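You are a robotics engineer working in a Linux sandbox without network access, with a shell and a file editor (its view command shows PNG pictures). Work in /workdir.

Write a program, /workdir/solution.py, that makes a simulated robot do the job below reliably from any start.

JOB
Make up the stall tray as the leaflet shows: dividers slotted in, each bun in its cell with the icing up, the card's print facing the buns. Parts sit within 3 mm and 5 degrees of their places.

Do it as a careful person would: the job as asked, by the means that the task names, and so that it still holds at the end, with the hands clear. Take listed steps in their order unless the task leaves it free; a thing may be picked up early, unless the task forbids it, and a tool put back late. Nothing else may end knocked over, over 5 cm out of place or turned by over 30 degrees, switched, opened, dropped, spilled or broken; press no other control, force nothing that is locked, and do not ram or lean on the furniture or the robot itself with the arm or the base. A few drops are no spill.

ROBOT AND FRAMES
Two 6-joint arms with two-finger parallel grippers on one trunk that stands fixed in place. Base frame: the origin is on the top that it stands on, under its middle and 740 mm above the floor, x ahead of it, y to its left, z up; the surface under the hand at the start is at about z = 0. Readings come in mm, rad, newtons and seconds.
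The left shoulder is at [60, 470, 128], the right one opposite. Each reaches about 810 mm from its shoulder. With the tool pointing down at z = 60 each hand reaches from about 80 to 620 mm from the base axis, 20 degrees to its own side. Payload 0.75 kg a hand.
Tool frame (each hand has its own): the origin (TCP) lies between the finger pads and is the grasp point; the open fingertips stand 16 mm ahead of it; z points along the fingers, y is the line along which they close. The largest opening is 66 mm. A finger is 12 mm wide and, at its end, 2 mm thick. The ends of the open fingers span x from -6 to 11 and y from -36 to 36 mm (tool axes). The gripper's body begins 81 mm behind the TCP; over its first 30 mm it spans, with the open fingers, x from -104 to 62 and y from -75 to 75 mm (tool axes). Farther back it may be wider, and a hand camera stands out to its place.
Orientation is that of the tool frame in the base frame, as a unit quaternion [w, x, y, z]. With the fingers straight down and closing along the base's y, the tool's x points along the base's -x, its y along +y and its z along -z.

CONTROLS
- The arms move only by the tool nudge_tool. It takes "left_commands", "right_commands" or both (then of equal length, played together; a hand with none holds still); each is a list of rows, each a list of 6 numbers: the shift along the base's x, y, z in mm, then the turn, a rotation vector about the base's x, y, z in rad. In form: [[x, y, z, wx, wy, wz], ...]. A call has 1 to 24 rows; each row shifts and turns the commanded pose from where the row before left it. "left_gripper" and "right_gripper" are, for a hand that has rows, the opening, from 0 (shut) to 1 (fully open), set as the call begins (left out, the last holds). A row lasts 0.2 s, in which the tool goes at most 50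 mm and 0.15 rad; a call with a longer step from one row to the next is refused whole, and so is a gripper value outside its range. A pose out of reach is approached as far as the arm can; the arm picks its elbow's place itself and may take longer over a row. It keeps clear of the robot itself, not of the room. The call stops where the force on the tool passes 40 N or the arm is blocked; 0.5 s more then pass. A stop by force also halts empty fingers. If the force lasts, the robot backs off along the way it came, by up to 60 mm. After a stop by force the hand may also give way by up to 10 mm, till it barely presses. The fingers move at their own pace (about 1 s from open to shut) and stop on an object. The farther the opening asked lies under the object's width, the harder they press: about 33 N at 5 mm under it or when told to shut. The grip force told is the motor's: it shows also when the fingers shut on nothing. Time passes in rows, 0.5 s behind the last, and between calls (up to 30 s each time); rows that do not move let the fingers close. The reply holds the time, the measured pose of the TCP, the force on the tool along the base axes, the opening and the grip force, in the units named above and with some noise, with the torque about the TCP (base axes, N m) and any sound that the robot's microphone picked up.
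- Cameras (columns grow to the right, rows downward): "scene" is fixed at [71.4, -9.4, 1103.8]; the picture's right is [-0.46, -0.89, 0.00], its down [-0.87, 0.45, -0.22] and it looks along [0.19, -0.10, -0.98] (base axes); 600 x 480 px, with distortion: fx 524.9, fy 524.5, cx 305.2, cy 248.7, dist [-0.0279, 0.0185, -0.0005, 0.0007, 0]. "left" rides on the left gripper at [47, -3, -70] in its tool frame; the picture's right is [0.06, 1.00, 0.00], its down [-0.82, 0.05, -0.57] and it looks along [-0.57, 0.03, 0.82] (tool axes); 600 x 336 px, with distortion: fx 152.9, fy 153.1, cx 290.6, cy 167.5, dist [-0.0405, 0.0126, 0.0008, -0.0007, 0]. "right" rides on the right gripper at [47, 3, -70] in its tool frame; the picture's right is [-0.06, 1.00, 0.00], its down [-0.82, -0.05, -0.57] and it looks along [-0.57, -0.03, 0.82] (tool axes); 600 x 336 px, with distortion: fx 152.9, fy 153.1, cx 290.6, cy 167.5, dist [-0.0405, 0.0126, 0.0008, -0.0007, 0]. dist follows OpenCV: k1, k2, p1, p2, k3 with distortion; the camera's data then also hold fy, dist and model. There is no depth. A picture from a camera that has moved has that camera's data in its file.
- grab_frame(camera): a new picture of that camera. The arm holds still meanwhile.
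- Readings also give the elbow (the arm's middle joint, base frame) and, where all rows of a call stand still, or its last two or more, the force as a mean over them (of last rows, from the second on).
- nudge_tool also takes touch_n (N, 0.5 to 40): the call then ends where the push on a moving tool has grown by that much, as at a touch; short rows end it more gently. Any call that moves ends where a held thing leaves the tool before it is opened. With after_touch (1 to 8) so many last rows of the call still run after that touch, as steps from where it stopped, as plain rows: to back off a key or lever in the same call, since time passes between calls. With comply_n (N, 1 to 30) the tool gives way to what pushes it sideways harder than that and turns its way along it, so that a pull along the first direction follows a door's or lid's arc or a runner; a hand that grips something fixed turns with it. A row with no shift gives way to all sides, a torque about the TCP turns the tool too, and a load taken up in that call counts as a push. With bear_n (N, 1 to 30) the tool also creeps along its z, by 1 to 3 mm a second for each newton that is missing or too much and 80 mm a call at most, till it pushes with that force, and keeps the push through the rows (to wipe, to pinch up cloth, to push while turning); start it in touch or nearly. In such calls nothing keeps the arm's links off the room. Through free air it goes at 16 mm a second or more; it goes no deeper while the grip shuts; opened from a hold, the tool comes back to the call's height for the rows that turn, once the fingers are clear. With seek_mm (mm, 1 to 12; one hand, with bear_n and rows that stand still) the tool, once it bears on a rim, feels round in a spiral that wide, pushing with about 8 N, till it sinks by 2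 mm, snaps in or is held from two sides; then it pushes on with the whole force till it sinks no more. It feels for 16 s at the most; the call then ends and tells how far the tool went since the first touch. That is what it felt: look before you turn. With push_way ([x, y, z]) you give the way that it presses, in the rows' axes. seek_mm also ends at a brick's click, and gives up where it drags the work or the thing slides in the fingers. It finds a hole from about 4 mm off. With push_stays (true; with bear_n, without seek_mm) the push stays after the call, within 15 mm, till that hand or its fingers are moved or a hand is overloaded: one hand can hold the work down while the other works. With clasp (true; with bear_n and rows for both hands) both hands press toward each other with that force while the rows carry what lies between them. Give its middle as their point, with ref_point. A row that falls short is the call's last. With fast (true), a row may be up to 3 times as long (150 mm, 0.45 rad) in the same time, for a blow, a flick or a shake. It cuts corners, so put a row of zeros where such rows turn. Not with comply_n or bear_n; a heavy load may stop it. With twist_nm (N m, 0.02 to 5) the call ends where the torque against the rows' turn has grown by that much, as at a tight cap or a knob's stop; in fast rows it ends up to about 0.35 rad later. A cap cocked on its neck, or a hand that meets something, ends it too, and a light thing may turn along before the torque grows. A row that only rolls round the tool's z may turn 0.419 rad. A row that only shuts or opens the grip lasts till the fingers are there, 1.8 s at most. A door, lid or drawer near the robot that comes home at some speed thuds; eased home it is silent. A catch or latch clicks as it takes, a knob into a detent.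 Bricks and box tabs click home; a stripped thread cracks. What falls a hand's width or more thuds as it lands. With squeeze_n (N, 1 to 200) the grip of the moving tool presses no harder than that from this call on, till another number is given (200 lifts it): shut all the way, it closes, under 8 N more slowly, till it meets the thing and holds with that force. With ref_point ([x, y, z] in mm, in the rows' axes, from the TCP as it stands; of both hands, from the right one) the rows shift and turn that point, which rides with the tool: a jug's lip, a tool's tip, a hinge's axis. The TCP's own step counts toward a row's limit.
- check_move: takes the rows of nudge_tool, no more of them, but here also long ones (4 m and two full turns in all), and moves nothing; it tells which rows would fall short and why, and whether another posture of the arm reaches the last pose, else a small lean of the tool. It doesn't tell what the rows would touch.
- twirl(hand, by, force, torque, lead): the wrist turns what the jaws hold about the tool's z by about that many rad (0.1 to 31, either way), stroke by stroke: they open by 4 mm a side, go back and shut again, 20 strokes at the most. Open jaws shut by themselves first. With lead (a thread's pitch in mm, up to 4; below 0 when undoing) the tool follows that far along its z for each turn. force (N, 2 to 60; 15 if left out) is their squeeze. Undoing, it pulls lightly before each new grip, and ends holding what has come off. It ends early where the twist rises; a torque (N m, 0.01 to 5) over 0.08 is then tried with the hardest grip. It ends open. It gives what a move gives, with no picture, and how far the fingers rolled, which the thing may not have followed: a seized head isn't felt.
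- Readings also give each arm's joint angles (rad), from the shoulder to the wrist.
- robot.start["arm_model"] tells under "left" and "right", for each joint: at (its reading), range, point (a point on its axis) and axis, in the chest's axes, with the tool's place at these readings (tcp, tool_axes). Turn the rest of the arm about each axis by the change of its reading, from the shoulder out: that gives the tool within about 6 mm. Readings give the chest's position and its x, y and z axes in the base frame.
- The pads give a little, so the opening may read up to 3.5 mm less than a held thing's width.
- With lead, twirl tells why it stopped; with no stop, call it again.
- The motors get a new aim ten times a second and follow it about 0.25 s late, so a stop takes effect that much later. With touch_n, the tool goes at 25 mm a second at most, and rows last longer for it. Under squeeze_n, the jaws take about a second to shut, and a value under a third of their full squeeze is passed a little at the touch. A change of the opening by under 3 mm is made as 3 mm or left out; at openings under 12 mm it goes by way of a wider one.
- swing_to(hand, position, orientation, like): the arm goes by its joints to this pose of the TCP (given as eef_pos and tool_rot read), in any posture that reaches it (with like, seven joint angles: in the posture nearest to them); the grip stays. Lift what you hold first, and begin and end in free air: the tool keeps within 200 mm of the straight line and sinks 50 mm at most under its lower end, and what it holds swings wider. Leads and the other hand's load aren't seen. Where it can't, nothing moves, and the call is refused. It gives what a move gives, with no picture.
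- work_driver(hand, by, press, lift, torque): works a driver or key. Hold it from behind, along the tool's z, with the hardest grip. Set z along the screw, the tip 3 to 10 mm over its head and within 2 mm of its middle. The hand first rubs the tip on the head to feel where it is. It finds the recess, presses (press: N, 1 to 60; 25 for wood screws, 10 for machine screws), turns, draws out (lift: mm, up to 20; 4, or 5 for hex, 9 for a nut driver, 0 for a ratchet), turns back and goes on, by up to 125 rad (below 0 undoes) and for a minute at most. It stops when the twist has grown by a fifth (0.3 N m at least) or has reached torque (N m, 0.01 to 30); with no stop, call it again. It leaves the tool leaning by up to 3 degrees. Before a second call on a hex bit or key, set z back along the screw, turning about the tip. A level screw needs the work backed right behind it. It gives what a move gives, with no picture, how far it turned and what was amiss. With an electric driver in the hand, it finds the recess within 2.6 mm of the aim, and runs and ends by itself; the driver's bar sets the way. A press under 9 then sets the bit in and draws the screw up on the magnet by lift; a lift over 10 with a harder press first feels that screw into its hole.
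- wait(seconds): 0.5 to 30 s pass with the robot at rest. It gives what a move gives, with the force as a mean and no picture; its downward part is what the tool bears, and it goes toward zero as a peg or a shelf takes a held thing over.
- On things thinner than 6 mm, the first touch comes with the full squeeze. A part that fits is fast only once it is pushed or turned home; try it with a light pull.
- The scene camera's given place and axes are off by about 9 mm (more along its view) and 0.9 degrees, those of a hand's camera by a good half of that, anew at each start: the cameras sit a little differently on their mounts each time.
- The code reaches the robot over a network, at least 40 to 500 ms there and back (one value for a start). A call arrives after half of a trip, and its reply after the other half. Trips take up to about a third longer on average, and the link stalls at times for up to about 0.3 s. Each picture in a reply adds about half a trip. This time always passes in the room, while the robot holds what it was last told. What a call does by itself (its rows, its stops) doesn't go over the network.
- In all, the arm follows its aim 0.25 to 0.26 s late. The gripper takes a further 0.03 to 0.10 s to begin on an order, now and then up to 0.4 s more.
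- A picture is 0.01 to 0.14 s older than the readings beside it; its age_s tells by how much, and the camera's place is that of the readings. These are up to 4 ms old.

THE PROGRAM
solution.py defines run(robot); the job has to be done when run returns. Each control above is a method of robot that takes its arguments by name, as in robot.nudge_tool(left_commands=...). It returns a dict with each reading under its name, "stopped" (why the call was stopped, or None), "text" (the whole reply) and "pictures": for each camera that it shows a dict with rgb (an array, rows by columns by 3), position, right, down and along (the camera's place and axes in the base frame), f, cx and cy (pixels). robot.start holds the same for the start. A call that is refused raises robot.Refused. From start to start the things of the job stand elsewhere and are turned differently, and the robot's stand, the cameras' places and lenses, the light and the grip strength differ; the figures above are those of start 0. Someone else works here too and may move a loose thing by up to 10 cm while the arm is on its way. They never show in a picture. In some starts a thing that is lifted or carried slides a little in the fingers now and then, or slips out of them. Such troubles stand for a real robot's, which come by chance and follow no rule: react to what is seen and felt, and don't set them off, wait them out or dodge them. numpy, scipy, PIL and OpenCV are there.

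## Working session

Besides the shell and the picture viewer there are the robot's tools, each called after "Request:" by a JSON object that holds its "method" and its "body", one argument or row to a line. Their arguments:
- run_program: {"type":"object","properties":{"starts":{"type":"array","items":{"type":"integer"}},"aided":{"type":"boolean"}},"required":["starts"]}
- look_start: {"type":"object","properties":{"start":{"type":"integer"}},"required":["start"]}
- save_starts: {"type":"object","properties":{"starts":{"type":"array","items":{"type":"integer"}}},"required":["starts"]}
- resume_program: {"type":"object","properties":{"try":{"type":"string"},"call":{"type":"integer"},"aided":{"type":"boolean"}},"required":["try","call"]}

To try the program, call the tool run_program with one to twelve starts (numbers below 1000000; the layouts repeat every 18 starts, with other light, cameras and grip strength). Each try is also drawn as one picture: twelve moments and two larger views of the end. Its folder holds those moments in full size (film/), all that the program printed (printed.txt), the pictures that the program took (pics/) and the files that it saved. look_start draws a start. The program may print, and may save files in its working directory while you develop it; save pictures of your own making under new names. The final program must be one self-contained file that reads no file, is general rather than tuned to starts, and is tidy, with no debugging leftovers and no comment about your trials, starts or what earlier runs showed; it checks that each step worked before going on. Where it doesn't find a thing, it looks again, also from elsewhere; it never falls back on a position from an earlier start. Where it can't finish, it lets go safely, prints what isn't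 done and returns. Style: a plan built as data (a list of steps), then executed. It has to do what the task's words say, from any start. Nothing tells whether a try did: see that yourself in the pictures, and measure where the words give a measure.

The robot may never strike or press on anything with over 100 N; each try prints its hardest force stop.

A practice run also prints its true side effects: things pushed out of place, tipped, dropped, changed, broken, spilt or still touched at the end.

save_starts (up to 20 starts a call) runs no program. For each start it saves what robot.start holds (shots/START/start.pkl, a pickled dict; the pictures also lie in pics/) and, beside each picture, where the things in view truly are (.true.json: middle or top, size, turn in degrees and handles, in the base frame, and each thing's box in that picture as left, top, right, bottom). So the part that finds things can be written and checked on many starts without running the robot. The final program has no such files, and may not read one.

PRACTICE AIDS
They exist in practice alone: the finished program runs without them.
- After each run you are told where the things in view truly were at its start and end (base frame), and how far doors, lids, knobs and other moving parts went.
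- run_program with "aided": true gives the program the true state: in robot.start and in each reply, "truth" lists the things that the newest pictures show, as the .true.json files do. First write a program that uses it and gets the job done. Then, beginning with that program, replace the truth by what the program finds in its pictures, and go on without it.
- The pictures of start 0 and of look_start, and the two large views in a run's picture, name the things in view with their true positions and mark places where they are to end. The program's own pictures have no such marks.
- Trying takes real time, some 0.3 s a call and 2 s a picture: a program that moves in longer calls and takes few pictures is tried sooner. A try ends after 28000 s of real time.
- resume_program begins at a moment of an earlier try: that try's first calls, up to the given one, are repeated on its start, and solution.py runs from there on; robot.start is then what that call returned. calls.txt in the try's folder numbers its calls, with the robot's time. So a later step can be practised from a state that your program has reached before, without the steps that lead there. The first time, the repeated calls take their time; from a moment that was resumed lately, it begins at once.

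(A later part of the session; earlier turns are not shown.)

```bash
cd /workdir && cat src/d_arm.py src/e_bench.py
```

```text
# ---------------------------------------------------------------- the arms
# Joints: waist, shoulder, elbow, forearm roll, wrist, tool roll.

UPPER_ARM, FOREARM, HAND = (59.4, 0.0, 300.0), 300.0, 200.0
LOWEST = np.array([-2.9, -1.7, 0.55, -1.5, 0.2, -2.97])
HIGHEST = np.array([2.9, 1.15, 2.95, 1.5, 2.12, 2.97])
FULL_OPENING = 66.0
TIP, PAD = np.array([[3.0, 0.0, 16.0], [3.0, 0.0, 9.0]])
MOUNTS = {"left": twist([47.2051, -2.9418, -70.0181, -0.49, -0.461, 1.4597]),
          "right": twist([47.208, 2.6684, -70.0647, -0.4685, -0.4974, 1.5745])}
HOUSING = np.vstack([box_points(box, 22) for box in ((-40, 62, -75, 75, -125, -81), (-106, -40, -28, 28, -160, -81),
                                                     (-38, 38, -42, 42, -230, -125))])


def finger_points(opening):
    """Points on both fingers, in the tool frame."""
    z = np.array([16, 11, 5, -3, -12, -22, -32, -44, -58, -70, -80])
    back, front = np.interp(z, (-58, 16), (-30, -3)), np.interp(z, (-50, -28, 16), (27, 17, 9))
    inner, outer = np.interp(z, (-55, 16), (7, 0)), np.interp(z, (-50, -28, 10, 16), (29, 21, 3.5, 2))
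    P = np.vstack([np.c_[x, y + opening / 2, z] for x in np.linspace(back, front, 4) for y in (inner, outer)])
    return np.vstack([P, P * [1, -1, 1]])


def tool_pose(p, heading, lean=0.0):
    """The tool at p, pointing down and by lean toward the heading, its camera looking that way."""
    return pose(p, rot(EZ * heading) @ rot(EY * (np.pi - lean)))


class Arm:
    """One arm, in terms of its readings. Its soft joints are led by their sag and friction."""

    def __init__(self, robot, side):
        self.robot, self.side, self.mount = robot, side, MOUNTS[side]
        self.shoulder = np.add(robot.start["arm_model"][side]["point"][1], robot.start["chest position"])
        self.trim, self.aim = np.zeros((2, 6)), None
        self.read(robot.start)

    def links(self, q):
        """Poses of the elbow, the wrist and the tool."""
        elbow = pose(self.shoulder, rot(EZ * q[0]) @ rot(EY * q[1])) @ pose(UPPER_ARM, rot(EY * q[2]) @ rot(EZ * q[3]))
        wrist = elbow @ pose(EZ * FOREARM, rot(EY * q[4]) @ rot(EZ * q[5]))
        return elbow, wrist, wrist @ pose(EZ * HAND)

    def forward(self, q):
        return self.links(q)[2]

    def inverse(self, T):
        x, y, z = T[:3, 3] - HAND * T[:3, 2] - self.shoulder
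        upper, crook = np.linalg.norm(UPPER_ARM), np.arctan2(UPPER_ARM[0], UPPER_ARM[2])
        bend = np.arccos(np.clip((x * x + y * y + z * z - upper ** 2 - FOREARM ** 2) / (2 * upper * FOREARM), -1, 1))
        tip = np.arctan2(np.hypot(x, y), z) - np.arctan2(FOREARM * np.sin(bend), upper + FOREARM * np.cos(bend))
        waist = np.arctan2(y, x)
        M = (rot(EZ * waist) @ rot(EY * (tip + bend))).T @ T[:3, :3]
        return np.array([waist, tip - crook, bend + crook, np.arctan2(M[1, 2], M[0, 2]),
                         np.arccos(np.clip(M[2, 2], -1, 1)), np.arctan2(M[2, 1], -M[2, 0])])

    def read(self, reply):
        self.q = self.inverse(pose(reply[self.side + "_eef_pos"], quat_to_rot(reply[self.side + "_tool_rot"])))
        self.opening, self.angles = reply[self.side + "_opening"], list(reply[self.side + "_joint angles"])

    def lead(self, q, way):
        """The joint aim that has the arm at q while its joints run the given ways (-1 to 1)."""
        sag = np.array([0, -16 * np.sin(q[1] + 0.2) - 10 * np.sin(q[1] + q[2]), -8, 0, 0, 0])
        friction = np.array([2, 11 + 0.38 * abs(sag[1]), 9, 4, 5, 2.5])
        return q + (sag + way * friction) / 1000 + self.trim[0] + way * self.trim[1]

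    def take_charge(self):
        """Sets the aim to where the arm stands, for when it is not known where the aim lies."""
        self.aim = self.forward(self.lead(self.q, 0))
        w = rotvec(self.aim[:3, :3])
        half = np.linalg.norm(w) / 2
        self.read(self.robot.swing_to(hand=self.side, position=self.aim[:3, 3].tolist(), like=self.angles,
                                      orientation=[np.cos(half), *(unit(w) * np.sin(half))]))

    def send(self, aims, **options):
        """Runs the commanded pose through the aims."""
        rows = []
        for aim in aims:
            step = gap(aim, self.aim)
            parts = int(max(np.linalg.norm(step[:3]) / 48, np.linalg.norm(step[3:]) / 0.145)) + 1
            rows, self.aim = rows + [(step / parts).tolist()] * parts, aim
        for chunk in np.array_split(rows, (len(rows) + 23) // 24):
            reply = self.robot.nudge_tool(**{self.side + "_commands": chunk.tolist()}, **options)
            self.read(reply)
            reason = reply["stopped"] or next((key for key in reply if "out of reach" in key), None)
            if reason:
                self.take_charge()
                raise Trouble(f"the {self.side} arm was stopped: {reason}")

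    def follow(self, path, rest=True, **options):
        """Leads the joints along a path, a row for each point; at rest the lead is taken off so that they stay."""
        aims, way = [], np.zeros(6)
        for q, step in zip(path, np.diff(np.vstack([self.q, path]), axis=0)):
            way = np.clip(way + step / 0.0006, -1, 1)
            aims.append(self.forward(self.lead(q, way)))
        self.send(aims + ([aims[-1]] * 2 + [self.forward(self.lead(path[-1], 0))] if rest else []), **options)
        return way

    def reach(self, path, **options):
        """Follows a path through free air and learns from where the joints end."""
        way = self.follow(path, **options)
        short = np.clip(path[-1] - self.q, -0.008, 0.008) * (np.abs(way) == 1)
        self.trim = np.clip(self.trim + 0.3 * np.array([short, short * way]), -0.008, 0.008)

    def set_opening(self, opening, **options):
        self.send([self.aim], **{self.side + "_gripper": float(np.clip(opening / FULL_OPENING, 0, 1))}, **options)


class Belief:
    """A Kalman filter over the errors of both arms and the scene camera and the places of tray and stand.

    An arm has six joint offsets, two joints' give under its weight, and the shift and turn of its hand."""

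    SLOTS = {"left": np.r_[0:14], "right": np.r_[14:28], "scene": np.r_[28:34], "tray": np.r_[34:37],
             "stand": np.r_[37:40]}
    SCATTER = {"hand": spread(0.5, 0.5, 0.5, *[0.15 * DEG] * 3), "scene": spread(6, 6, 25, 0.03, 0.03, 0.6 * DEG)}

    def __init__(self, arms):
        arm = [*np.array([1.2, 1.5, 1.5, 2.5, 2, 2, 0.4, 0.4]) * DEG, 1, 1, 1, *[0.4 * DEG] * 3]
        self.arms, self.x = arms, np.zeros(40)
        self.P = spread(*arm, *arm, 6, 6, 9, *[0.6 * DEG] * 3, *[1.0] * 6)

    @staticmethod
    def _offsets(e, q):
        return e[:6] + [0, e[6] * np.sin(q[1] + 0.2), e[7] * np.sin(q[1] + q[2]), 0, 0, 0]

    def tool(self, arm, q=None, x=None):
        """Where the tool truly is at the readings q."""
        q, e = arm.q if q is None else q, (self.x if x is None else x)[self.SLOTS[arm.side]]
        return arm.forward(q + self._offsets(e, q)) @ twist(e[8:])

    def joints(self, arm, T):
        """The readings at which the tool truly is at T."""
        e = self.x[self.SLOTS[arm.side]]
        q = arm.inverse(T @ inv(twist(e[8:])))
        return q - self._offsets(e, q - e[:6])

    def eye(self, view, x=None):
        if view.camera == "scene":
            return view.told @ twist((self.x if x is None else x)[self.SLOTS["scene"]])
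        arm = self.arms[view.camera]
        return self.tool(arm, arm.inverse(view.told @ inv(MOUNTS[arm.side])), x) @ arm.mount

    def place(self, name, x=None):
        px, py, yaw = (self.x if x is None else x)[self.SLOTS[name]]
        return flat(px, py, 0, yaw)

    def put(self, name, T):
        i = self.SLOTS[name]
        self.x[i], self.P[i], self.P[:, i] = (T[0, 3], T[1, 3], yaw_of(T)), 0, 0
        self.loosen(name, 25, 4 * DEG)

    def loosen(self, name, shift, turn):
        i = self.SLOTS[name]
        self.P[np.ix_(i, i)] += spread(shift, shift, turn)

    def _linear(self, view, name, x, around):
        """How the thing's pose in the camera differs from around, and how that changes with the state."""
        def miss(x):
            return untwist(inv(self.eye(view, x) @ around) @ self.place(name, x))
        base, J = miss(x), np.zeros((6, len(x)))
        for i in np.r_[self.SLOTS[view.camera], self.SLOTS[name]]:
            J[:, i] = (miss(x + 1e-5 * np.eye(len(x))[i]) - base) / 1e-5
        return base, J

    def scatter(self, view):
        return self.SCATTER["scene" if view.camera == "scene" else "hand"]

    def expect(self, view, name):
        """The pose in which the camera should see the thing, and its covariance."""
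        guess = inv(self.eye(view)) @ self.place(name)
        J = self._linear(view, name, self.x, guess)[1]
        return guess, J @ self.P @ J.T + self.scatter(view)

    def learn(self, view, name, fit):
        """Takes in a fit. Gives the thing's pose as this picture has it, which holds best close to this posture."""
        noise = np.linalg.inv(fit.info + 1e-6 * np.eye(6)) + self.scatter(view)
        guess, doubt = self.expect(view, name)
        miss = untwist(inv(guess) @ fit.T)
        if miss @ np.linalg.solve(doubt + noise, miss) > 25:
            self.loosen(name, 25, 4 * DEG)
        x = self.x
        for _ in range(4):
            miss, J = self._linear(view, name, x, fit.T)
            gain = np.linalg.solve(J @ self.P @ J.T + noise, J @ self.P).T
            x = self.x + gain @ (J @ (x - self.x) - miss)
        keep = np.eye(len(x)) - gain @ J
        self.x, self.P = x, keep @ self.P @ keep.T + gain @ noise @ gain.T
        guess = inv(self.eye(view)) @ self.place(name)
        pull = fit.info @ untwist(inv(guess) @ fit.T)
        return self.place(name) @ twist(np.linalg.solve(fit.info + np.linalg.inv(self.scatter(view)), pull))


def paced(arm, corners, speed):
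    """Joint rows along straight joint moves between the corners, eased in and out; speed in mm a row."""
    fine = np.vstack([corners[:1], *(np.linspace(a, b, 7)[1:] for a, b in zip(corners[:-1], corners[1:]))])
    poses = [arm.forward(q) for q in fine]
    steps = np.array([gap(b, a) for a, b in zip(poses[:-1], poses[1:])])
    rows = np.r_[0, np.cumsum(np.maximum(np.linalg.norm(steps[:, :3], axis=1),
                                         300 * np.linalg.norm(steps[:, 3:], axis=1)) / speed + 1e-6)]
    pace = np.r_[0.4, 0.8, np.ones(max(int(np.ceil(rows[-1] - 2.3)), 0)), 0.7, 0.3, 0.1]
    when = np.cumsum(pace) / pace.sum() * rows[-1]
    return np.array([np.interp(when, rows, joint) for joint in fine.T]).T


# ---------------------------------------------------------------- what stands where

POLE = Solid([(-50, 50, -50, 50, 0, 90), (-100, 25, -25, 25, 0, 600)], [], [TABLE_COLOUR] * 6)
PLINTH = Solid([(-200, 105, -105, 105, 0, 22), (-70, 70, -70, 70, 0, 170)], [], [TABLE_COLOUR] * 6)
BOARD = Solid([(-4, 170, -214, 214, -12, 302)], [], [TABLE_COLOUR] * 6)
CLUTTER_HEIGHT, SWING = 100.0, 35 * DEG
BUN_DOUBT = spread(8, 8, 3, 0.001, 0.001, 0.001)
PUSHED = spread(9, 9, 2, 0.01, 0.01, 0.03)
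BALL = np.array([[x, y, z] for x in (-1, 0, 1) for y in (-1, 0, 1) for z in (-1, 0, 1)], float)


class Part:
    """A loose thing: what it is on (table, stand, tray or a hand) and its pose there.

    A thing that is "lost" keeps the pose at which it was last known, if there is one. home is what it was last
    taken from, with its pose there; gripped_at is its pose as the fingers shut, and slid how it has moved since."""

    def __init__(self, name, shape, on, at):
        self.name, self.shape, self.on, self.at = name, shape, on, at
        self.home, self.gripped_at, self.slid = (on, at), None, np.zeros(3)
        self.hull = shape.skin[::37] if isinstance(shape, Dome) else box_points(shape.bounds.T, 12)


class Bench:
    """The robot's picture of the work table, kept up from its cameras."""

    def __init__(self, robot):
        self.robot, self.arms = robot, {side: Arm(robot, side) for side in MOUNTS}
        self.belief, self.found, self.leaflets = Belief(self.arms), set(), []
        self.parts = [Part("long divider", LONG, "stand", flat(0, 60, 6)),
                      Part("card", CARD, "stand", flat(90, -19.5, 6))]
        self.parts += [Part("short divider", SHORT, "stand", flat(-70, y, 6)) for y in (20, -20, -60)]
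        self.parts += [Part(name, shape, "lost", None) for name, shape in BUNS.items() for _ in range(2)]
        self.charted, self.to_clutter = np.zeros(TopView.XY.shape[:2], bool), None

    def frame(self, name):
        if name in self.arms:
            return self.belief.tool(self.arms[name])
        return np.eye(4) if name in ("table", "lost") else self.belief.place(name)

    def where(self, part):
        return self.frame(part.on) @ part.at

    def on(self, name):
        return [part for part in self.parts if part.on == name]

    def lose(self, part):
        part.on, part.at = "lost", self.where(part)

    def load(self, arm):
        """Sets of points on what the hand holds, and on a plate also as it would hang after a swing in the fingers."""
        sets = [apply(part.at, part.hull) for part in self.on(arm.side)]
        for P in [P for P, part in zip(sets, self.on(arm.side)) if isinstance(part.shape, Solid)]:
            sets.append(PAD + (P - PAD) @ rot(EY * np.sign(P[:, 0].mean() - PAD[0]) * SWING))
        return sets

    def bodies(self, but=()):
        """The kit as placed shapes, but for the given parts and all that is on the given carriers."""
        fixtures = [(shape, self.frame(name)) for name, shape in (("tray", TRAY), ("stand", STAND))
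                    if name in self.found and name not in but]
        carriers = [name for name in ("table", *self.found, *self.arms) if name not in but]
        return fixtures + [(part.shape, self.where(part)) for part in self.parts
                           if part.on in carriers and part not in but]

    def ground(self, P, but):
        """The height of the table or the kit under each of the points."""
        above = P.mean(0) * [1, 1, 0] + 1e5 * EZ
        return np.maximum(1e5 * (1 - cast_rays(self.bodies([*but, *self.arms]), above, P * [1, 1, 0] - above)[0]), 0)

    def limbs(self, arm):
        """Sets of points whose hulls cover the arm."""
        elbow, wrist, _ = arm.links(arm.q)
        joints, tool = [arm.shoulder * [1, 1, 0], arm.shoulder, elbow[:3, 3], wrist[:3, 3]], self.frame(arm.side)
        return ([np.vstack([a + 55 * unit(BALL), b + 55 * unit(BALL)]) for a, b in zip(joints[:-1], joints[1:])]
                + [apply(tool, HOUSING), apply(tool, finger_points(arm.opening))])

    def look(self, camera):
        view = View(camera, self.robot.grab_frame(camera=camera)["pictures"][camera])
        if camera in self.arms:
            self.arms[camera].q = self.arms[camera].inverse(view.told @ inv(MOUNTS[camera]))
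        self.mask(view)
        return view

    def mask(self, view):
        view.free[:] = 1
        back = inv(self.belief.eye(view))
        for arm in self.arms.values():
            if arm.side == view.camera:
                for hull in Fingers(arm.opening).hulls:
                    view.hide(apply(inv(arm.mount), hull), 2)
            else:
                for limb in self.limbs(arm):
                    view.hide(apply(back, limb), 3)

    def find_fingers(self, view):
        """Learns how the camera sits on its hand from the fingers in its picture; tells whether they were found."""
        arm, told = self.arms[view.camera], inv(MOUNTS[view.camera])
        view.free[:], carry = 1, adjoint(inv(told))
        doubt, fingers = carry @ spread(3, 3, 6, *[0.35 * DEG] * 3) @ carry.T, Fingers(arm.opening)
        fit = max((Fit(view, fingers, told, doubt, (), WIDE, pose(shift) @ told) for shift in
                   itertools.product((-6, -2, 2, 6), (-5, 0, 5), (-12, -6, 0, 6, 12))), key=lambda fit: fit.score)
        if fit.score > 0.56:
            arm.mount = inv(fit.T)
        self.mask(view)
        return fit.score > 0.56

    def fixture(self, name):
        plates, buns = ([(part.shape, part.at) for part in self.on(name) if isinstance(part.shape, kind)]
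                        for kind in (Solid, Dome))
        return Group([(TRAY if name == "tray" else STAND, np.eye(4)), *plates], buns)

    def others(self, view, but):
        back = inv(self.belief.eye(view))
        return [(shape, back @ T) for shape, T in self.bodies(but)]

    def sight(self, view, name):
        """The pose of the tray or stand as the picture has it, or None where it is not seen near its place."""
        shape, others = self.fixture(name), self.others(view, [name])
        guess, doubt = self.belief.expect(view, name)
        fit = best_fit(view, shape, guess, doubt, others, good=1.0 if view.camera == "scene" else 0.72)
        if fit.score < 0.5:
            fit = max(fit, best_fit(view, shape, guess, doubt + PUSHED, others), key=lambda fit: fit.score)
        enough = np.interp(self.belief.eye(view)[2, 3], (130, 200), (0.35, 0.5))
        return self.belief.learn(view, name, fit) if fit.score > enough and fit.count > 120 else None

    def sight_both(self, view):
        """Learns from tray and stand, as far as they show, how the arm is off in this posture."""
        for name in ("tray", "stand"):
            self.sight(view, name)

    def see(self, view, name):
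        T = self.sight(view, name)
        if T is None:
            raise Trouble(f"the {name} is not where it was")
        return T

    def search(self, view, name):
        """Looks for the tray or stand all over the picture; tells whether it was found."""
        eye, fits = self.belief.eye(view), []
        for spot in TopView(view, eye, 18).fixtures():
            rivals = {(other, turn): Fit(view, self.fixture(other), inv(eye) @ spot @ flat(0, 0, 0, turn) @ flat(0, y),
                                         spread(12, 12, 8, 0.04, 0.04, 0.06))
                      for other, y in (("tray", -8), ("stand", 0)) for turn in (0, np.pi)}
            best, second = sorted(rivals, key=lambda key: -rivals[key].score)[:2]
            if best[0] == name and rivals[best].score > max(0.55, rivals[second].score + 0.04):
                fits.append(rivals[best])
        fits = [fit for fit in fits if fit.count > 120]
        if fits:
            self.belief.put(name, eye @ max(fits, key=lambda fit: fit.score).T)
            self.found.add(name)
        return bool(fits) and self.sight(view, name) is not None

    def find_leaflets(self, view):
        eye = self.belief.eye(view)
        for foot in TopView(view, eye, 0).leaflets():
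            guess = inv(eye) @ foot @ LEAFLET_LEAN
            fit = best_fit(view, LEAFLET, guess, spread(10, 25, 5, 0.005, 0.01, 0.03), self.others(view, []))
            T = eye @ fit.T
            new = all(np.linalg.norm(gap(old, T)[:3]) > 250 for old in self.leaflets)
            if new and fit.score > 0.75 and fit.count > 60 and abs(yaw_of(T)) < 25 * DEG:
                self.leaflets.append(T)

    def find_print(self, view):
        """Turns the card on the stand round, in thought, if its print proves to be on the other face."""
        for card in (part for part in self.on("stand") if part.shape is CARD and "stand" in self.found):
            T = inv(self.belief.eye(view)) @ self.where(card)
            P, facing = apply(T, [[x, 0, z] for x in range(-20, 21, 5) for z in range(30, 61, 5)]), inv(T)[:3, 3]
            if view.shows(P).all() and abs(unit(facing)[1]) > 0.25:
                _, green, blue = view.colours(view.project(P)[None])[0].T + 4
                if (np.median(green / blue) > 1.6) != (facing[1] < 0):
                    card.at = card.at @ flat(0, 0, 0, np.pi)

    def find_buns(self, view):
        """Brings the places of the loose buns up to date from all that the picture shows of them."""
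        eye = self.belief.eye(view)
        top, boards = TopView(view, eye, 28), [(LEAFLET, inv(eye) @ T) for T in self.leaflets]
        for name, shape in BUNS.items():
            loose = [part for part in self.parts if part.name == name and part.on in ("table", "lost")]
            known = [self.where(part)[:2, 3] for part in self.parts
                     if isinstance(part.shape, Dome) and part not in loose and part.on != "lost"]
            others, pairs = self.others(view, loose) + boards, []
            for spot in top.buns(shape) if loose else ():
                fit = Fit(view, shape, inv(eye) @ raised(spot, shape.HALF_HEIGHT), BUN_DOUBT, others, NEAR)
                ray = eye[:3, :3] @ fit.T[:3, 3]
                T = pose(eye[:3, 3] + ray * (shape.HALF_HEIGHT - eye[2, 3]) / ray[2])
                alone = all(np.linalg.norm(T[:2, 3] - xy) > 35 for xy in known)
                if fit.score > 0.52 and fit.count > 25 and alone and self.ground(T[None, :3, 3], loose)[0] == 0:
                    pairs += [(140 - fit.score if part.on == "lost" else np.linalg.norm(gap(T, part.at)[:2]), part, T)
                              for part in loose]
            while pairs and min(map(first, pairs)) < 140:
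                _, part, T = min(pairs, key=first)
                part.on, part.at = "table", T
                pairs = [pair for pair in pairs if pair[1] is not part and pair[2] is not T]

    def chart(self, view):
        """Notes where the table is bare or bears the kit; on all the rest something may stand."""
        self.charted |= TopView(view, self.belief.eye(view), 0).bare()
        ground = np.dstack([TopView.XY, np.zeros(self.charted.shape)])
        for shape, T in self.bodies(self.arms):
            self.charted |= box_distance(apply(inv(T), ground), *shape.bounds) < 40
        clutter = ndimage.binary_opening(~self.charted, np.ones((5, 5)))
        self.to_clutter = ndimage.distance_transform_edt(~clutter) * TopView.STEP

    def leeway(self, P):
        """Distance of points from where unknown things may stand."""
        cells = (P[:, :2] - TopView.XY[0, 0]).T / TopView.STEP
        aside = 0 if self.to_clutter is None else ndimage.map_coordinates(self.to_clutter, cells, order=0)
        above = P[:, 2] - CLUTTER_HEIGHT
        return np.where(aside == 0, above, np.hypot(aside, np.maximum(above, 0)))

    def clearance(self, P, but=(), floor=True):
        """Distance of points from the table and all that stands on it."""
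        fixed = [(POLE, np.eye(4))] + [(PLINTH, flat(*arm.shoulder[:2])) for arm in self.arms.values()]
        room = P[:, 2].copy() if floor else np.full(len(P), np.inf)
        for shape, T in self.bodies(but) + fixed + [(BOARD, T) for T in self.leaflets]:
            Q = apply(inv(T), P)
            rough = box_distance(Q, *shape.bounds)
            near = rough < 15
            rough[near] = shape.distance(Q[near])
            room = np.minimum(room, rough)
        return room

    def flesh(self, arm, q, opening, load):
        """Points on the forearm, the hand and its load, and how far the arm reaches out around each."""
        hand = np.vstack([HOUSING, finger_points(opening), *load])
        forearm = np.linspace(*[T[:3, 3] for T in arm.links(q)[:2]], 8)
        girth = np.r_[np.full(8, 45), np.full(len(HOUSING), 8), np.zeros(len(hand) - len(HOUSING))]
        return np.vstack([forearm, apply(self.belief.tool(arm, q), hand)]), girth

    def room(self, arm, postures, opening, load=(), but=(), wary=False):
        """How much room the arm and its load (sets of points in the tool frame) have in each of the postures.

        Wary, it also counts on unknown things, and on a bun anywhere on the table."""
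        points, girths = zip(*(self.flesh(arm, q, opening, load) for q in postures))
        P = np.vstack(points)
        room = self.clearance(P, [*but, *self.arms])
        if wary:
            room = np.min([room, self.leeway(P), P[:, 2] - 2 * Dome.HALF_HEIGHT + 8], axis=0)
        return (room.reshape(len(postures), -1) - girths[0]).min(1)

    def apart(self, arm, postures, opening, other, other_q, other_opening, load=()):
        """How much room the arm has in each of the postures beside the other arm."""
        P, girth = self.flesh(other, other_q, other_opening, self.load(other) if other_q is other.q else ())
        tree, room = spatial.cKDTree(P), []
        for q in postures:
            Q, own = self.flesh(arm, q, opening, load)
            distance, nearest = tree.query(Q, distance_upper_bound=130)
            room.append((np.minimum(distance, 130) - own - np.r_[girth, 0][nearest]).min())
        return np.array(room)
```

```bash
cd /workdir && cat src/f_motion.py src/h_buns.py
```

```text
# ---------------------------------------------------------------- getting about

BRISK, STEADY, GENTLE = 40.0, 14.0, 5.0
MARGIN, HEADROOM = 20.0, 60.0
# Spots that a hand looks at in search of things: x, and y toward the hand's own side.
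LOOKOUTS = ((340, 170), (260, 0), (400, 330), (380, -50), (300, 520), (120, 240), (560, 330), (480, 520))


def within(q, spare=0.0):
    return bool(np.all((q > LOWEST + spare) & (q < HIGHEST - spare)))


class Mover(Bench):
    """Moves the hands about the bench, in true poses. With variety, it also chooses ways that are not the best."""

    def __init__(self, robot):
        super().__init__(robot)
        self.variety, self.dice = 0.0, np.random.default_rng(0)

    def other(self, arm):
        return next(other for other in self.arms.values() if other is not arm)

    def strain(self, arm, T, opening, but=(), above=45.0):
        """How awkward it is to bring the tool down to T: infinite where it is out of reach or there is no room."""
        postures = [self.belief.joints(arm, raised(T, height)) for height in (0, above)]
        if not all(within(q, 0.04) for q in postures):
            return np.inf
        room, q = self.room(arm, postures, opening, (), but).min(), postures[1]
        if room < 0:
            return np.inf
        awkward = 4 * max(0.9 - q[2], 0) + 4 * max(q[2] - 2.6, 0) + abs(q[3]) + 0.05 * abs(q[5])
        return max(6 - room, 0) / 4 + awkward + self.variety * self.dice.random()

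    def route(self, arm, goal, opening, margin):
        """The corners of a way with a margin all along, out of a web of postures above and nearer the shoulder."""
        start, load, other = arm.q, self.load(arm), self.other(arm)

        def room(postures):
            return np.minimum(self.room(arm, postures, opening, load, wary=True),
                              self.apart(arm, postures, opening, other, other.q, other.opening, load))

        def distance(a, b):
            return np.linalg.norm((a - b) * [400, 400, 400, 150, 200, 150], axis=-1)

        def clear(postures):
            need = np.min([slack + 0.2 * distance(postures, q) for q, slack in zip((start, goal), ends)], 0)
            return room(postures) > np.minimum(need, margin) - 2

        def passable(a, b):
            return clear(np.linspace(a, b, int(distance(a, b) / 25) + 3)[1:-1]).all()

        ends, nodes = room([start, goal]), []
        if passable(start, goal):
            return np.array([start, goal])
        for swing, roll in np.ndindex(3, 3):
            T = arm.forward(start + (goal - start) * np.r_[[swing] * 5, roll] / 2)
            outward = unit((T[:3, 3] - arm.shoulder) * [1, 1, 0])
            nodes += [arm.inverse(moved(T, lift * EZ - pull * outward))
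                      for lift in (0, 25, 55, 100, 180) for pull in (0, 70, 160)]
        nodes = np.array([q for q in nodes if within(q)] + [start])
        nodes = np.vstack([start, goal, nodes[clear(nodes)]])
        cost, passed = distance(nodes[:, None], nodes[None]) + 30, set()
        cost[0, 1] = cost[1, 0] = 0
        for _ in range(250):
            before = csgraph.dijkstra(cost, indices=1, return_predecessors=True)[1]
            if before[0] < 0:
                break
            way = [0]
            while way[-1] != 1:
                way.append(before[way[-1]])
            for a, b in zip(way[:-1], way[1:]):
                if (a, b) not in passed and not passable(nodes[a], nodes[b]):
                    cost[a, b] = cost[b, a] = 0
                    break
                passed.add((a, b))
            else:
                return nodes[way]
        if margin < 4:
            raise Trouble(f"the {arm.side} arm finds no free way")
        return self.route(arm, goal, opening, margin / 2)

    def travel(self, arm, T, opening=None):
        """Takes the tool to T round all that is known to stand about; an empty hand goes to the opening meanwhile."""
        goal = self.belief.joints(arm, T)
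        if not within(goal):
            raise Trouble(f"the {arm.side} arm does not reach there")
        options = {} if opening is None else {arm.side + "_gripper": opening / FULL_OPENING}
        arm.reach(paced(arm, self.route(arm, goal, max(arm.opening, opening or 0), MARGIN), BRISK), **options)

    def line(self, arm, T, speed):
        """Joint rows that take the tool straight to T."""
        here = self.frame(arm.side)
        step = gap(T, here)
        shares = np.linspace(0, 1, int(np.linalg.norm(step[:3]) / 20) + 2)[1:]
        corners = np.array([arm.q, *(self.belief.joints(arm, moved(here, share * step)) for share in shares)])
        if not within(corners[-1], -0.06):
            raise Trouble(f"the {arm.side} arm does not reach there")
        return paced(arm, corners, speed)

    def glide(self, arm, T, speed=STEADY):
        arm.reach(self.line(arm, T, speed))

    def settle(self, arm, T, point, slack):
        """Glides to T again and again till a point of the tool is within the slack, sideways and in height."""
        for _ in range(6):
            off = apply(self.frame(arm.side), point) - apply(T, point)
            if np.hypot(*off[:2]) < slack[0] and abs(off[2]) < slack[1]:
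                break
            self.glide(arm, T, GENTLE)

    def rise(self, arm, height, speed=STEADY):
        self.glide(arm, raised(self.frame(arm.side), height), speed)

    def aloft(self, arm, T):
        """The tool pose T, raised till hand and load pass over the buns, or as far as the arm reaches."""
        lowest = apply(T, np.vstack([finger_points(arm.opening), *self.load(arm)]))[:, 2].min()
        poses = (raised(T, height) for height in np.arange(HEADROOM - lowest, 0, -10))
        return next((high for high in poses if within(self.belief.joints(arm, high), 0.03)), T)

    def carry(self, arm, T):
        """Takes the load straight up and then across, to high above the tool pose T."""
        self.glide(arm, self.aloft(arm, self.frame(arm.side)))
        self.travel(arm, self.aloft(arm, T))

    def aside(self, arm):
        """The pose in which an arm waits at its own side: folded and high, or level and low with a load."""
        spot, load = arm.shoulder * [1, 1, 0] + 190 * EX, self.load(arm)
        for height in range(90, 290, 20) if load else ():
            T = tool_pose(spot + (70, 0, height), 0)
            if self.room(arm, [self.belief.joints(arm, T)], arm.opening, load, wary=True)[0] > MARGIN:
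                return T
        return tool_pose(spot + 290 * EZ, 0)

    def parked(self, arm):
        return np.linalg.norm(gap(self.frame(arm.side), self.aside(arm))[:3]) < 60

    def park(self, arm):
        if not self.parked(arm):
            self.travel(arm, self.aside(arm))

    def withdraw(self):
        """From wherever the arms are: up, in toward the shoulders and round to the sides."""
        for arm in self.arms.values():
            arm.take_charge()
            here, parked = arm.forward(arm.q), arm.inverse(self.aside(arm))
            up = arm.inverse(raised(here, np.clip(290 - here[2, 3], 0, 70)))
            corners = [arm.q, up if within(up, -0.15) else arm.q, np.r_[arm.q[0], parked[1:5], arm.q[5]], parked]
            arm.reach(paced(arm, np.array(corners), BRISK))

    def overlook(self, arm, x, y, height=230.0):
        """A picture from an empty hand that stands high and back from a spot on the table and looks at it."""
        way = np.array([x, y, 0]) - arm.shoulder * [1, 1, 0]
        span = np.linalg.norm(way)
        for reach in np.arange(np.clip(span - 110, 190, 480), 180, -40):
            lean = np.clip(np.arctan2(span - reach + 50, height + 70) - 15 * DEG, -10 * DEG, 35 * DEG)
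            T = tool_pose(arm.shoulder * [1, 1, 0] + reach * unit(way) + height * EZ, np.arctan2(way[1], way[0]), lean)
            q = self.belief.joints(arm, T)
            if within(q) and self.room(arm, [q], FULL_OPENING)[0] > MARGIN:
                self.travel(arm, T, FULL_OPENING)
                break
        return self.look(arm.side)

    def find_fixtures(self, view):
        """Sights the tray and the stand, searching for each that is not at its place; gives those that were seen."""
        return {name for name in ("tray", "stand")
                if name in self.found and self.sight(view, name) is not None or self.search(view, name)}

    def get_bearings(self):
        """Finds the tray, the stand and the leaflets, and learns how cameras and arms are off."""
        self.withdraw()
        views = [self.look("scene")]
        self.find_fixtures(views[0])
        self.find_leaflets(views[0])
        for arm in self.arms.values():
            side, fingers_found = np.sign(arm.shoulder[1]), False
            for x, y in LOOKOUTS[:4]:
                view = self.overlook(arm, x, side * y)
                fingers_found = fingers_found or self.find_fingers(view)
                if fingers_found:
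                    views.append(view)
                    if ("stand" if side > 0 else "tray") in self.find_fixtures(view):
                        break
            if not fingers_found:
                raise Trouble(f"the {arm.side} camera does not show its fingers")
            self.park(arm)
        if len(self.found) < 2:
            raise Trouble("the tray or the stand was not found")
        self.leaflets.clear()
        for view in views:
            self.find_leaflets(view)
        for view in views:
            self.find_print(view)
            self.find_buns(view)
            self.chart(view)


# ---------------------------------------------------------------- buns

BUN_SQUEEZE, BUN_OPENING = 4.0, 64.0
BUN_HOLD = np.array([3.0, 0.0, 7.0])
BUN_GRIPS = [(2 * abs(lean), tool_pose((0, 0, 0), 0, lean) @ pose(-BUN_HOLD))
             for lean in np.array([0, 10, 20, 30, 40, -10, -20]) * DEG]
HOVER = 58.0


class BunHandler(PlateSetter):
    """Takes the buns from the table to their cells."""

    def best_turn(self, arm, G, spot, part):
        """The least strain of a grip on a bun whose middle is at the spot, and the bun's turn that goes with it."""
        turns = [flat(*spot, yaw_of(self.frame("tray")) + turn) for turn in np.arange(0, 360, 15) * DEG]
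        return min(((self.strain(arm, T @ G, BUN_OPENING - 2, [part], HOVER), T) for T in turns), key=first)

    def best_carry(self, arm, part, start, goal):
        """The cost, the hand, the grip and the bun's poses at both ends, to carry it between two spots."""
        best = (np.inf, arm, None, None, None)
        for cost, G in BUN_GRIPS:
            if cost + 1 < best[0]:
                setting, there = self.best_turn(arm, G, goal, part)
                taking, here = self.best_turn(arm, G, start, part) if setting < np.inf else (0, None)
                best = min(best, (cost + taking + setting, arm, G, here, there), key=first)
        return best

    def free_spots(self, part, near):
        """Spots on the bare table with room for the bun, those first that lie best for all the points near."""
        spots = np.array(list(itertools.product(range(110, 480, 15), range(-400, 401, 15), [Dome.HALF_HEIGHT])))
        room = np.minimum(self.clearance(spots, [part, *self.arms], floor=False), self.leeway(spots))
        far = np.linalg.norm(spots[:, None] - near, axis=-1).max(1)
        order, chosen = np.argsort(far - 3 * np.minimum(room, 70)), []
        for spot in spots[order[room[order] > 42]]:
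            if len(chosen) < 8 and all(np.linalg.norm(spot - other) > 50 for other in chosen):
                chosen.append(spot)
        return chosen

    def grip_spot(self, part):
        """Where the fingers go round a bun: at its middle, or at the middle of the cell that it lies in."""
        middle, cells = self.where(part)[:3, 3], apply(self.frame("tray"), CELLS)
        return next((spot for spot in cells if part.on == "tray" and np.linalg.norm(spot - middle) < 9), middle)

    def plan_bun(self, part, goal):
        """The next carry: to the cell, or else to a spot from which the other hand gets it there. Tells which."""
        start = self.grip_spot(part)
        options = [(*self.best_carry(arm, part, start, goal), True) for arm in self.arms.values()]
        for spot in self.free_spots(part, [arm.shoulder for arm in self.arms.values()]):
            if min(map(first, options)) < 7:
                break
            for arm in self.arms.values():
                cost, *carry = self.best_carry(arm, part, start, spot)
                if cost < np.inf:
                    options.append((cost + 2 + self.best_carry(self.other(arm), part, spot, goal)[0], *carry, False))
        cost, *plan = min(options, key=first)
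        if cost == np.inf:
            raise Trouble(f"no grip takes the {part.name} to its cell")
        return plan

    def spot_bun(self, view, part, near, doubt):
        """The pose of a bun that is close to the pose near, or None where the picture does not show it there.

        Buns differ in size, so the outline tells the distance only roughly."""
        eye, doubt = self.belief.eye(view), spread(*doubt)
        shape = part.shape.squeezed(self.arms[part.on].opening) if part.on in self.arms else part.shape
        others = self.others(view, [part]) if part.on == "table" else None
        fit = best_fit(view, shape, inv(eye) @ near, spread(2, 2, 1, 0.001, 0.001, 0.001), others, good=0.55)
        if fit.score < (0.3 if others else 0.4) or fit.count < 25 or not shape.iced(view, fit.T):
            return None
        miss, ray = untwist(inv(near) @ eye @ fit.T)[:3], inv(fit.T)[:3, 3]
        return near @ pose(doubt @ np.linalg.solve(doubt + 0.1 * np.eye(3) + np.outer(ray, ray) * 0.02 ** 2, miss))

    def track_bun(self, view, part):
        """Brings the pose of a bun in the fingers up to date; it may have slid down between them."""
        before = self.where(part)
        T = self.spot_bun(view, part, before, (1.5, 0.5, 1))
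        if T is None or np.linalg.norm(gap(T, before)[:3]) > 2.5:
            T = self.spot_bun(view, part, raised(before, -8 * (T is None)), (3, 0.5, 6))
        if T is None or not shut_on(self.arms[part.on], part.shape, inv(part.at)):
            raise Trouble(f"the {part.name} is not seen in the fingers")
        part.at = inv(self.frame(part.on)) @ T

    def find_bun(self, view, part, turn):
        """Brings the place of a bun on the table or in the tray up to date, and gives its pose with that turn."""
        carrier = self.see(view, "tray") if part.on == "tray" else np.eye(4)
        near, perched = pose(apply(carrier, part.at[:3, 3]), turn), part.at[2, 3] > FLOOR + Dome.HALF_HEIGHT + 2
        T = self.spot_bun(view, part, near, (4, 4, 4 if perched else 0.3 if part.on == "tray" else 1))
        if T is None:
            self.lose(part)
            raise Trouble(f"the {part.name} is not where it was")
        part.at = inv(carrier) @ T
        return T

    def find_dropped_bun(self, view, part):
        """Looks for a lost bun near where it was last known: in an empty cell, or perched on the tray or stand."""
        base, spots = part.shape.skin[part.shape.skin[:, 2] < -17], list(apply(self.frame("tray"), CELLS))
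        for height in (25, 35, 45):
            for spot in TopView(view, self.belief.eye(view), height + 9).buns(part.shape):
                under = self.ground(apply(spot, base), [part])
                if abs(Dome.HALF_HEIGHT + (under.max() + under.mean()) / 2 - height) < 5.5:
                    spots.append(raised(spot, height)[:3, 3])
        known = [self.where(other)[:3, 3] for other in self.on("tray") if isinstance(other.shape, Dome)]
        options = []
        for number, spot in enumerate(spots):
            far = np.linalg.norm((spot - part.at[:3, 3])[:2])
            free = far < 120 and all(np.linalg.norm(spot - other) > 40 for other in known)
            T = self.spot_bun(view, part, pose(spot), (3, 3, 1)) if free else None
            if T is not None and np.linalg.norm(T[:3, 3] - spot) < 10:
                options.append((far + 40 * (number >= len(CELLS)), pose(spot) if number < len(CELLS) else T))
        if options:
            T = min(options, key=first)[1]
            part.on = "tray" if TRAY.distance(apply(inv(self.frame("tray")), [T[:3, 3]]))[0] < 30 else "table"
            part.at = inv(self.frame(part.on)) @ T

    def take_bun(self, arm, part, G, aim):
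        self.park(self.other(arm))
        self.travel(arm, raised(aim @ G, HOVER), FULL_OPENING if part.on == "table" else BUN_OPENING)
        for height in (32, 0):
            view, before = self.look(arm.side), aim
            if height:
                self.find_buns(view)
            T = self.find_bun(view, part, aim[:3, :3])
            aim = moved(T, self.grip_spot(part) - self.where(part)[:3, 3])
            room = self.room(arm, [self.belief.joints(arm, aim @ G)], BUN_OPENING - 4, (), [part])[0]
            if np.linalg.norm(gap(aim, before)[:2]) > 25 or room < -3:
                raise Trouble(f"the {part.name} or its neighbour has been moved")
            self.glide(arm, raised(aim @ G, height), STEADY if height else GENTLE)
        arm.set_opening(0, squeeze_n=BUN_SQUEEZE)
        if not shut_on(arm, part.shape, G):
            arm.set_opening(BUN_OPENING)
            raise Trouble(f"the fingers did not shut on the {part.name}")
        at = inv(self.frame(arm.side)) @ T
        part.on, part.at = arm.side, moved(at, -EY * at[1, 3])
        self.rise(arm, 45)
        self.track_bun(self.look(arm.side), part)

    def release_bun(self, arm, part, carrier, at):
        arm.set_opening(BUN_OPENING)
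        part.on, part.at = carrier, at
        self.rise(arm, 38, GENTLE)

    def set_down(self, arm, part, T):
        """Sets the bun on the table at T; where it does not show in the fingers, it is let go a little higher."""
        self.travel(arm, raised(T, 45) @ inv(part.at))
        try:
            self.track_bun(self.look(arm.side), part)
        except Trouble:
            part.at = inv(self.frame(arm.side)) @ raised(self.where(part), -8)
        self.glide(arm, T @ inv(part.at), GENTLE)
        self.release_bun(arm, part, "table", T)

    def put_aside(self, arm, part):
        """Sets the bun that the hand holds on a free spot of the table."""
        options = [self.best_turn(arm, inv(part.at), spot, part)
                   for spot in self.free_spots(part, [self.where(part)[:3, 3], arm.shoulder])]
        strain, T = min(options, key=first, default=(np.inf, None))
        if strain == np.inf:
            raise Trouble(f"there is no room on the table for the {part.name}")
        self.set_down(arm, part, T)

    def set_in_cell(self, arm, part, place):
        """Lowers the bun into the middle of its cell by sight and lets go."""
        self.travel(arm, raised(self.frame("tray") @ place, HOVER) @ inv(part.at))
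        for height, slack in ((12, (3, 4)), (1.5, (0.8, 1.5)), (1.5, (0.8, 1.5))):
            view = self.look(arm.side)
            self.track_bun(view, part)
            self.settle(arm, raised(self.see(view, "tray") @ place, height) @ inv(part.at), part.at[:3, 3], slack)
        self.release_bun(arm, part, "tray", place)
        self.find_bun(self.look(arm.side), part, self.where(part)[:3, :3])

    def check_bun(self, part, place):
        """Looks straight down at a bun in the tray; tells whether it is in the middle of its cell."""
        arm, G, here, _, _ = self.plan_bun(part, (self.frame("tray") @ place)[:3, 3])
        self.park(self.other(arm))
        self.travel(arm, raised(here @ G, HOVER), BUN_OPENING)
        self.rise(arm, 38 - HOVER)
        self.find_bun(self.look(arm.side), part, here[:3, :3])
        return np.linalg.norm(gap(part.at, place)[:3]) < 2.3

    def fill(self, part, place):
        """The whole step for a bun. It is set in anew while it is off the middle of its cell."""
        if part.on in self.arms:
            self.put_aside(self.arms[part.on], part)
        elif part.on == "tray" and self.check_bun(part, place):
            return
        for slack in (1.5, 1.6, 1.8, 2.0, 2.3, 2.6):
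            arm, G, here, there, direct = self.plan_bun(part, (self.frame("tray") @ place)[:3, 3])
            turn = rot(EZ * (yaw_of(there) - yaw_of(self.frame("tray"))))
            self.take_bun(arm, part, G, here)
            if not direct:
                self.set_down(arm, part, there)
                continue
            self.set_in_cell(arm, part, pose(place[:3, 3], turn))
            if np.linalg.norm(gap(part.at, place)[:2]) < slack:
                return
        raise Trouble(f"the {part.name} does not get to the middle of its cell")
```

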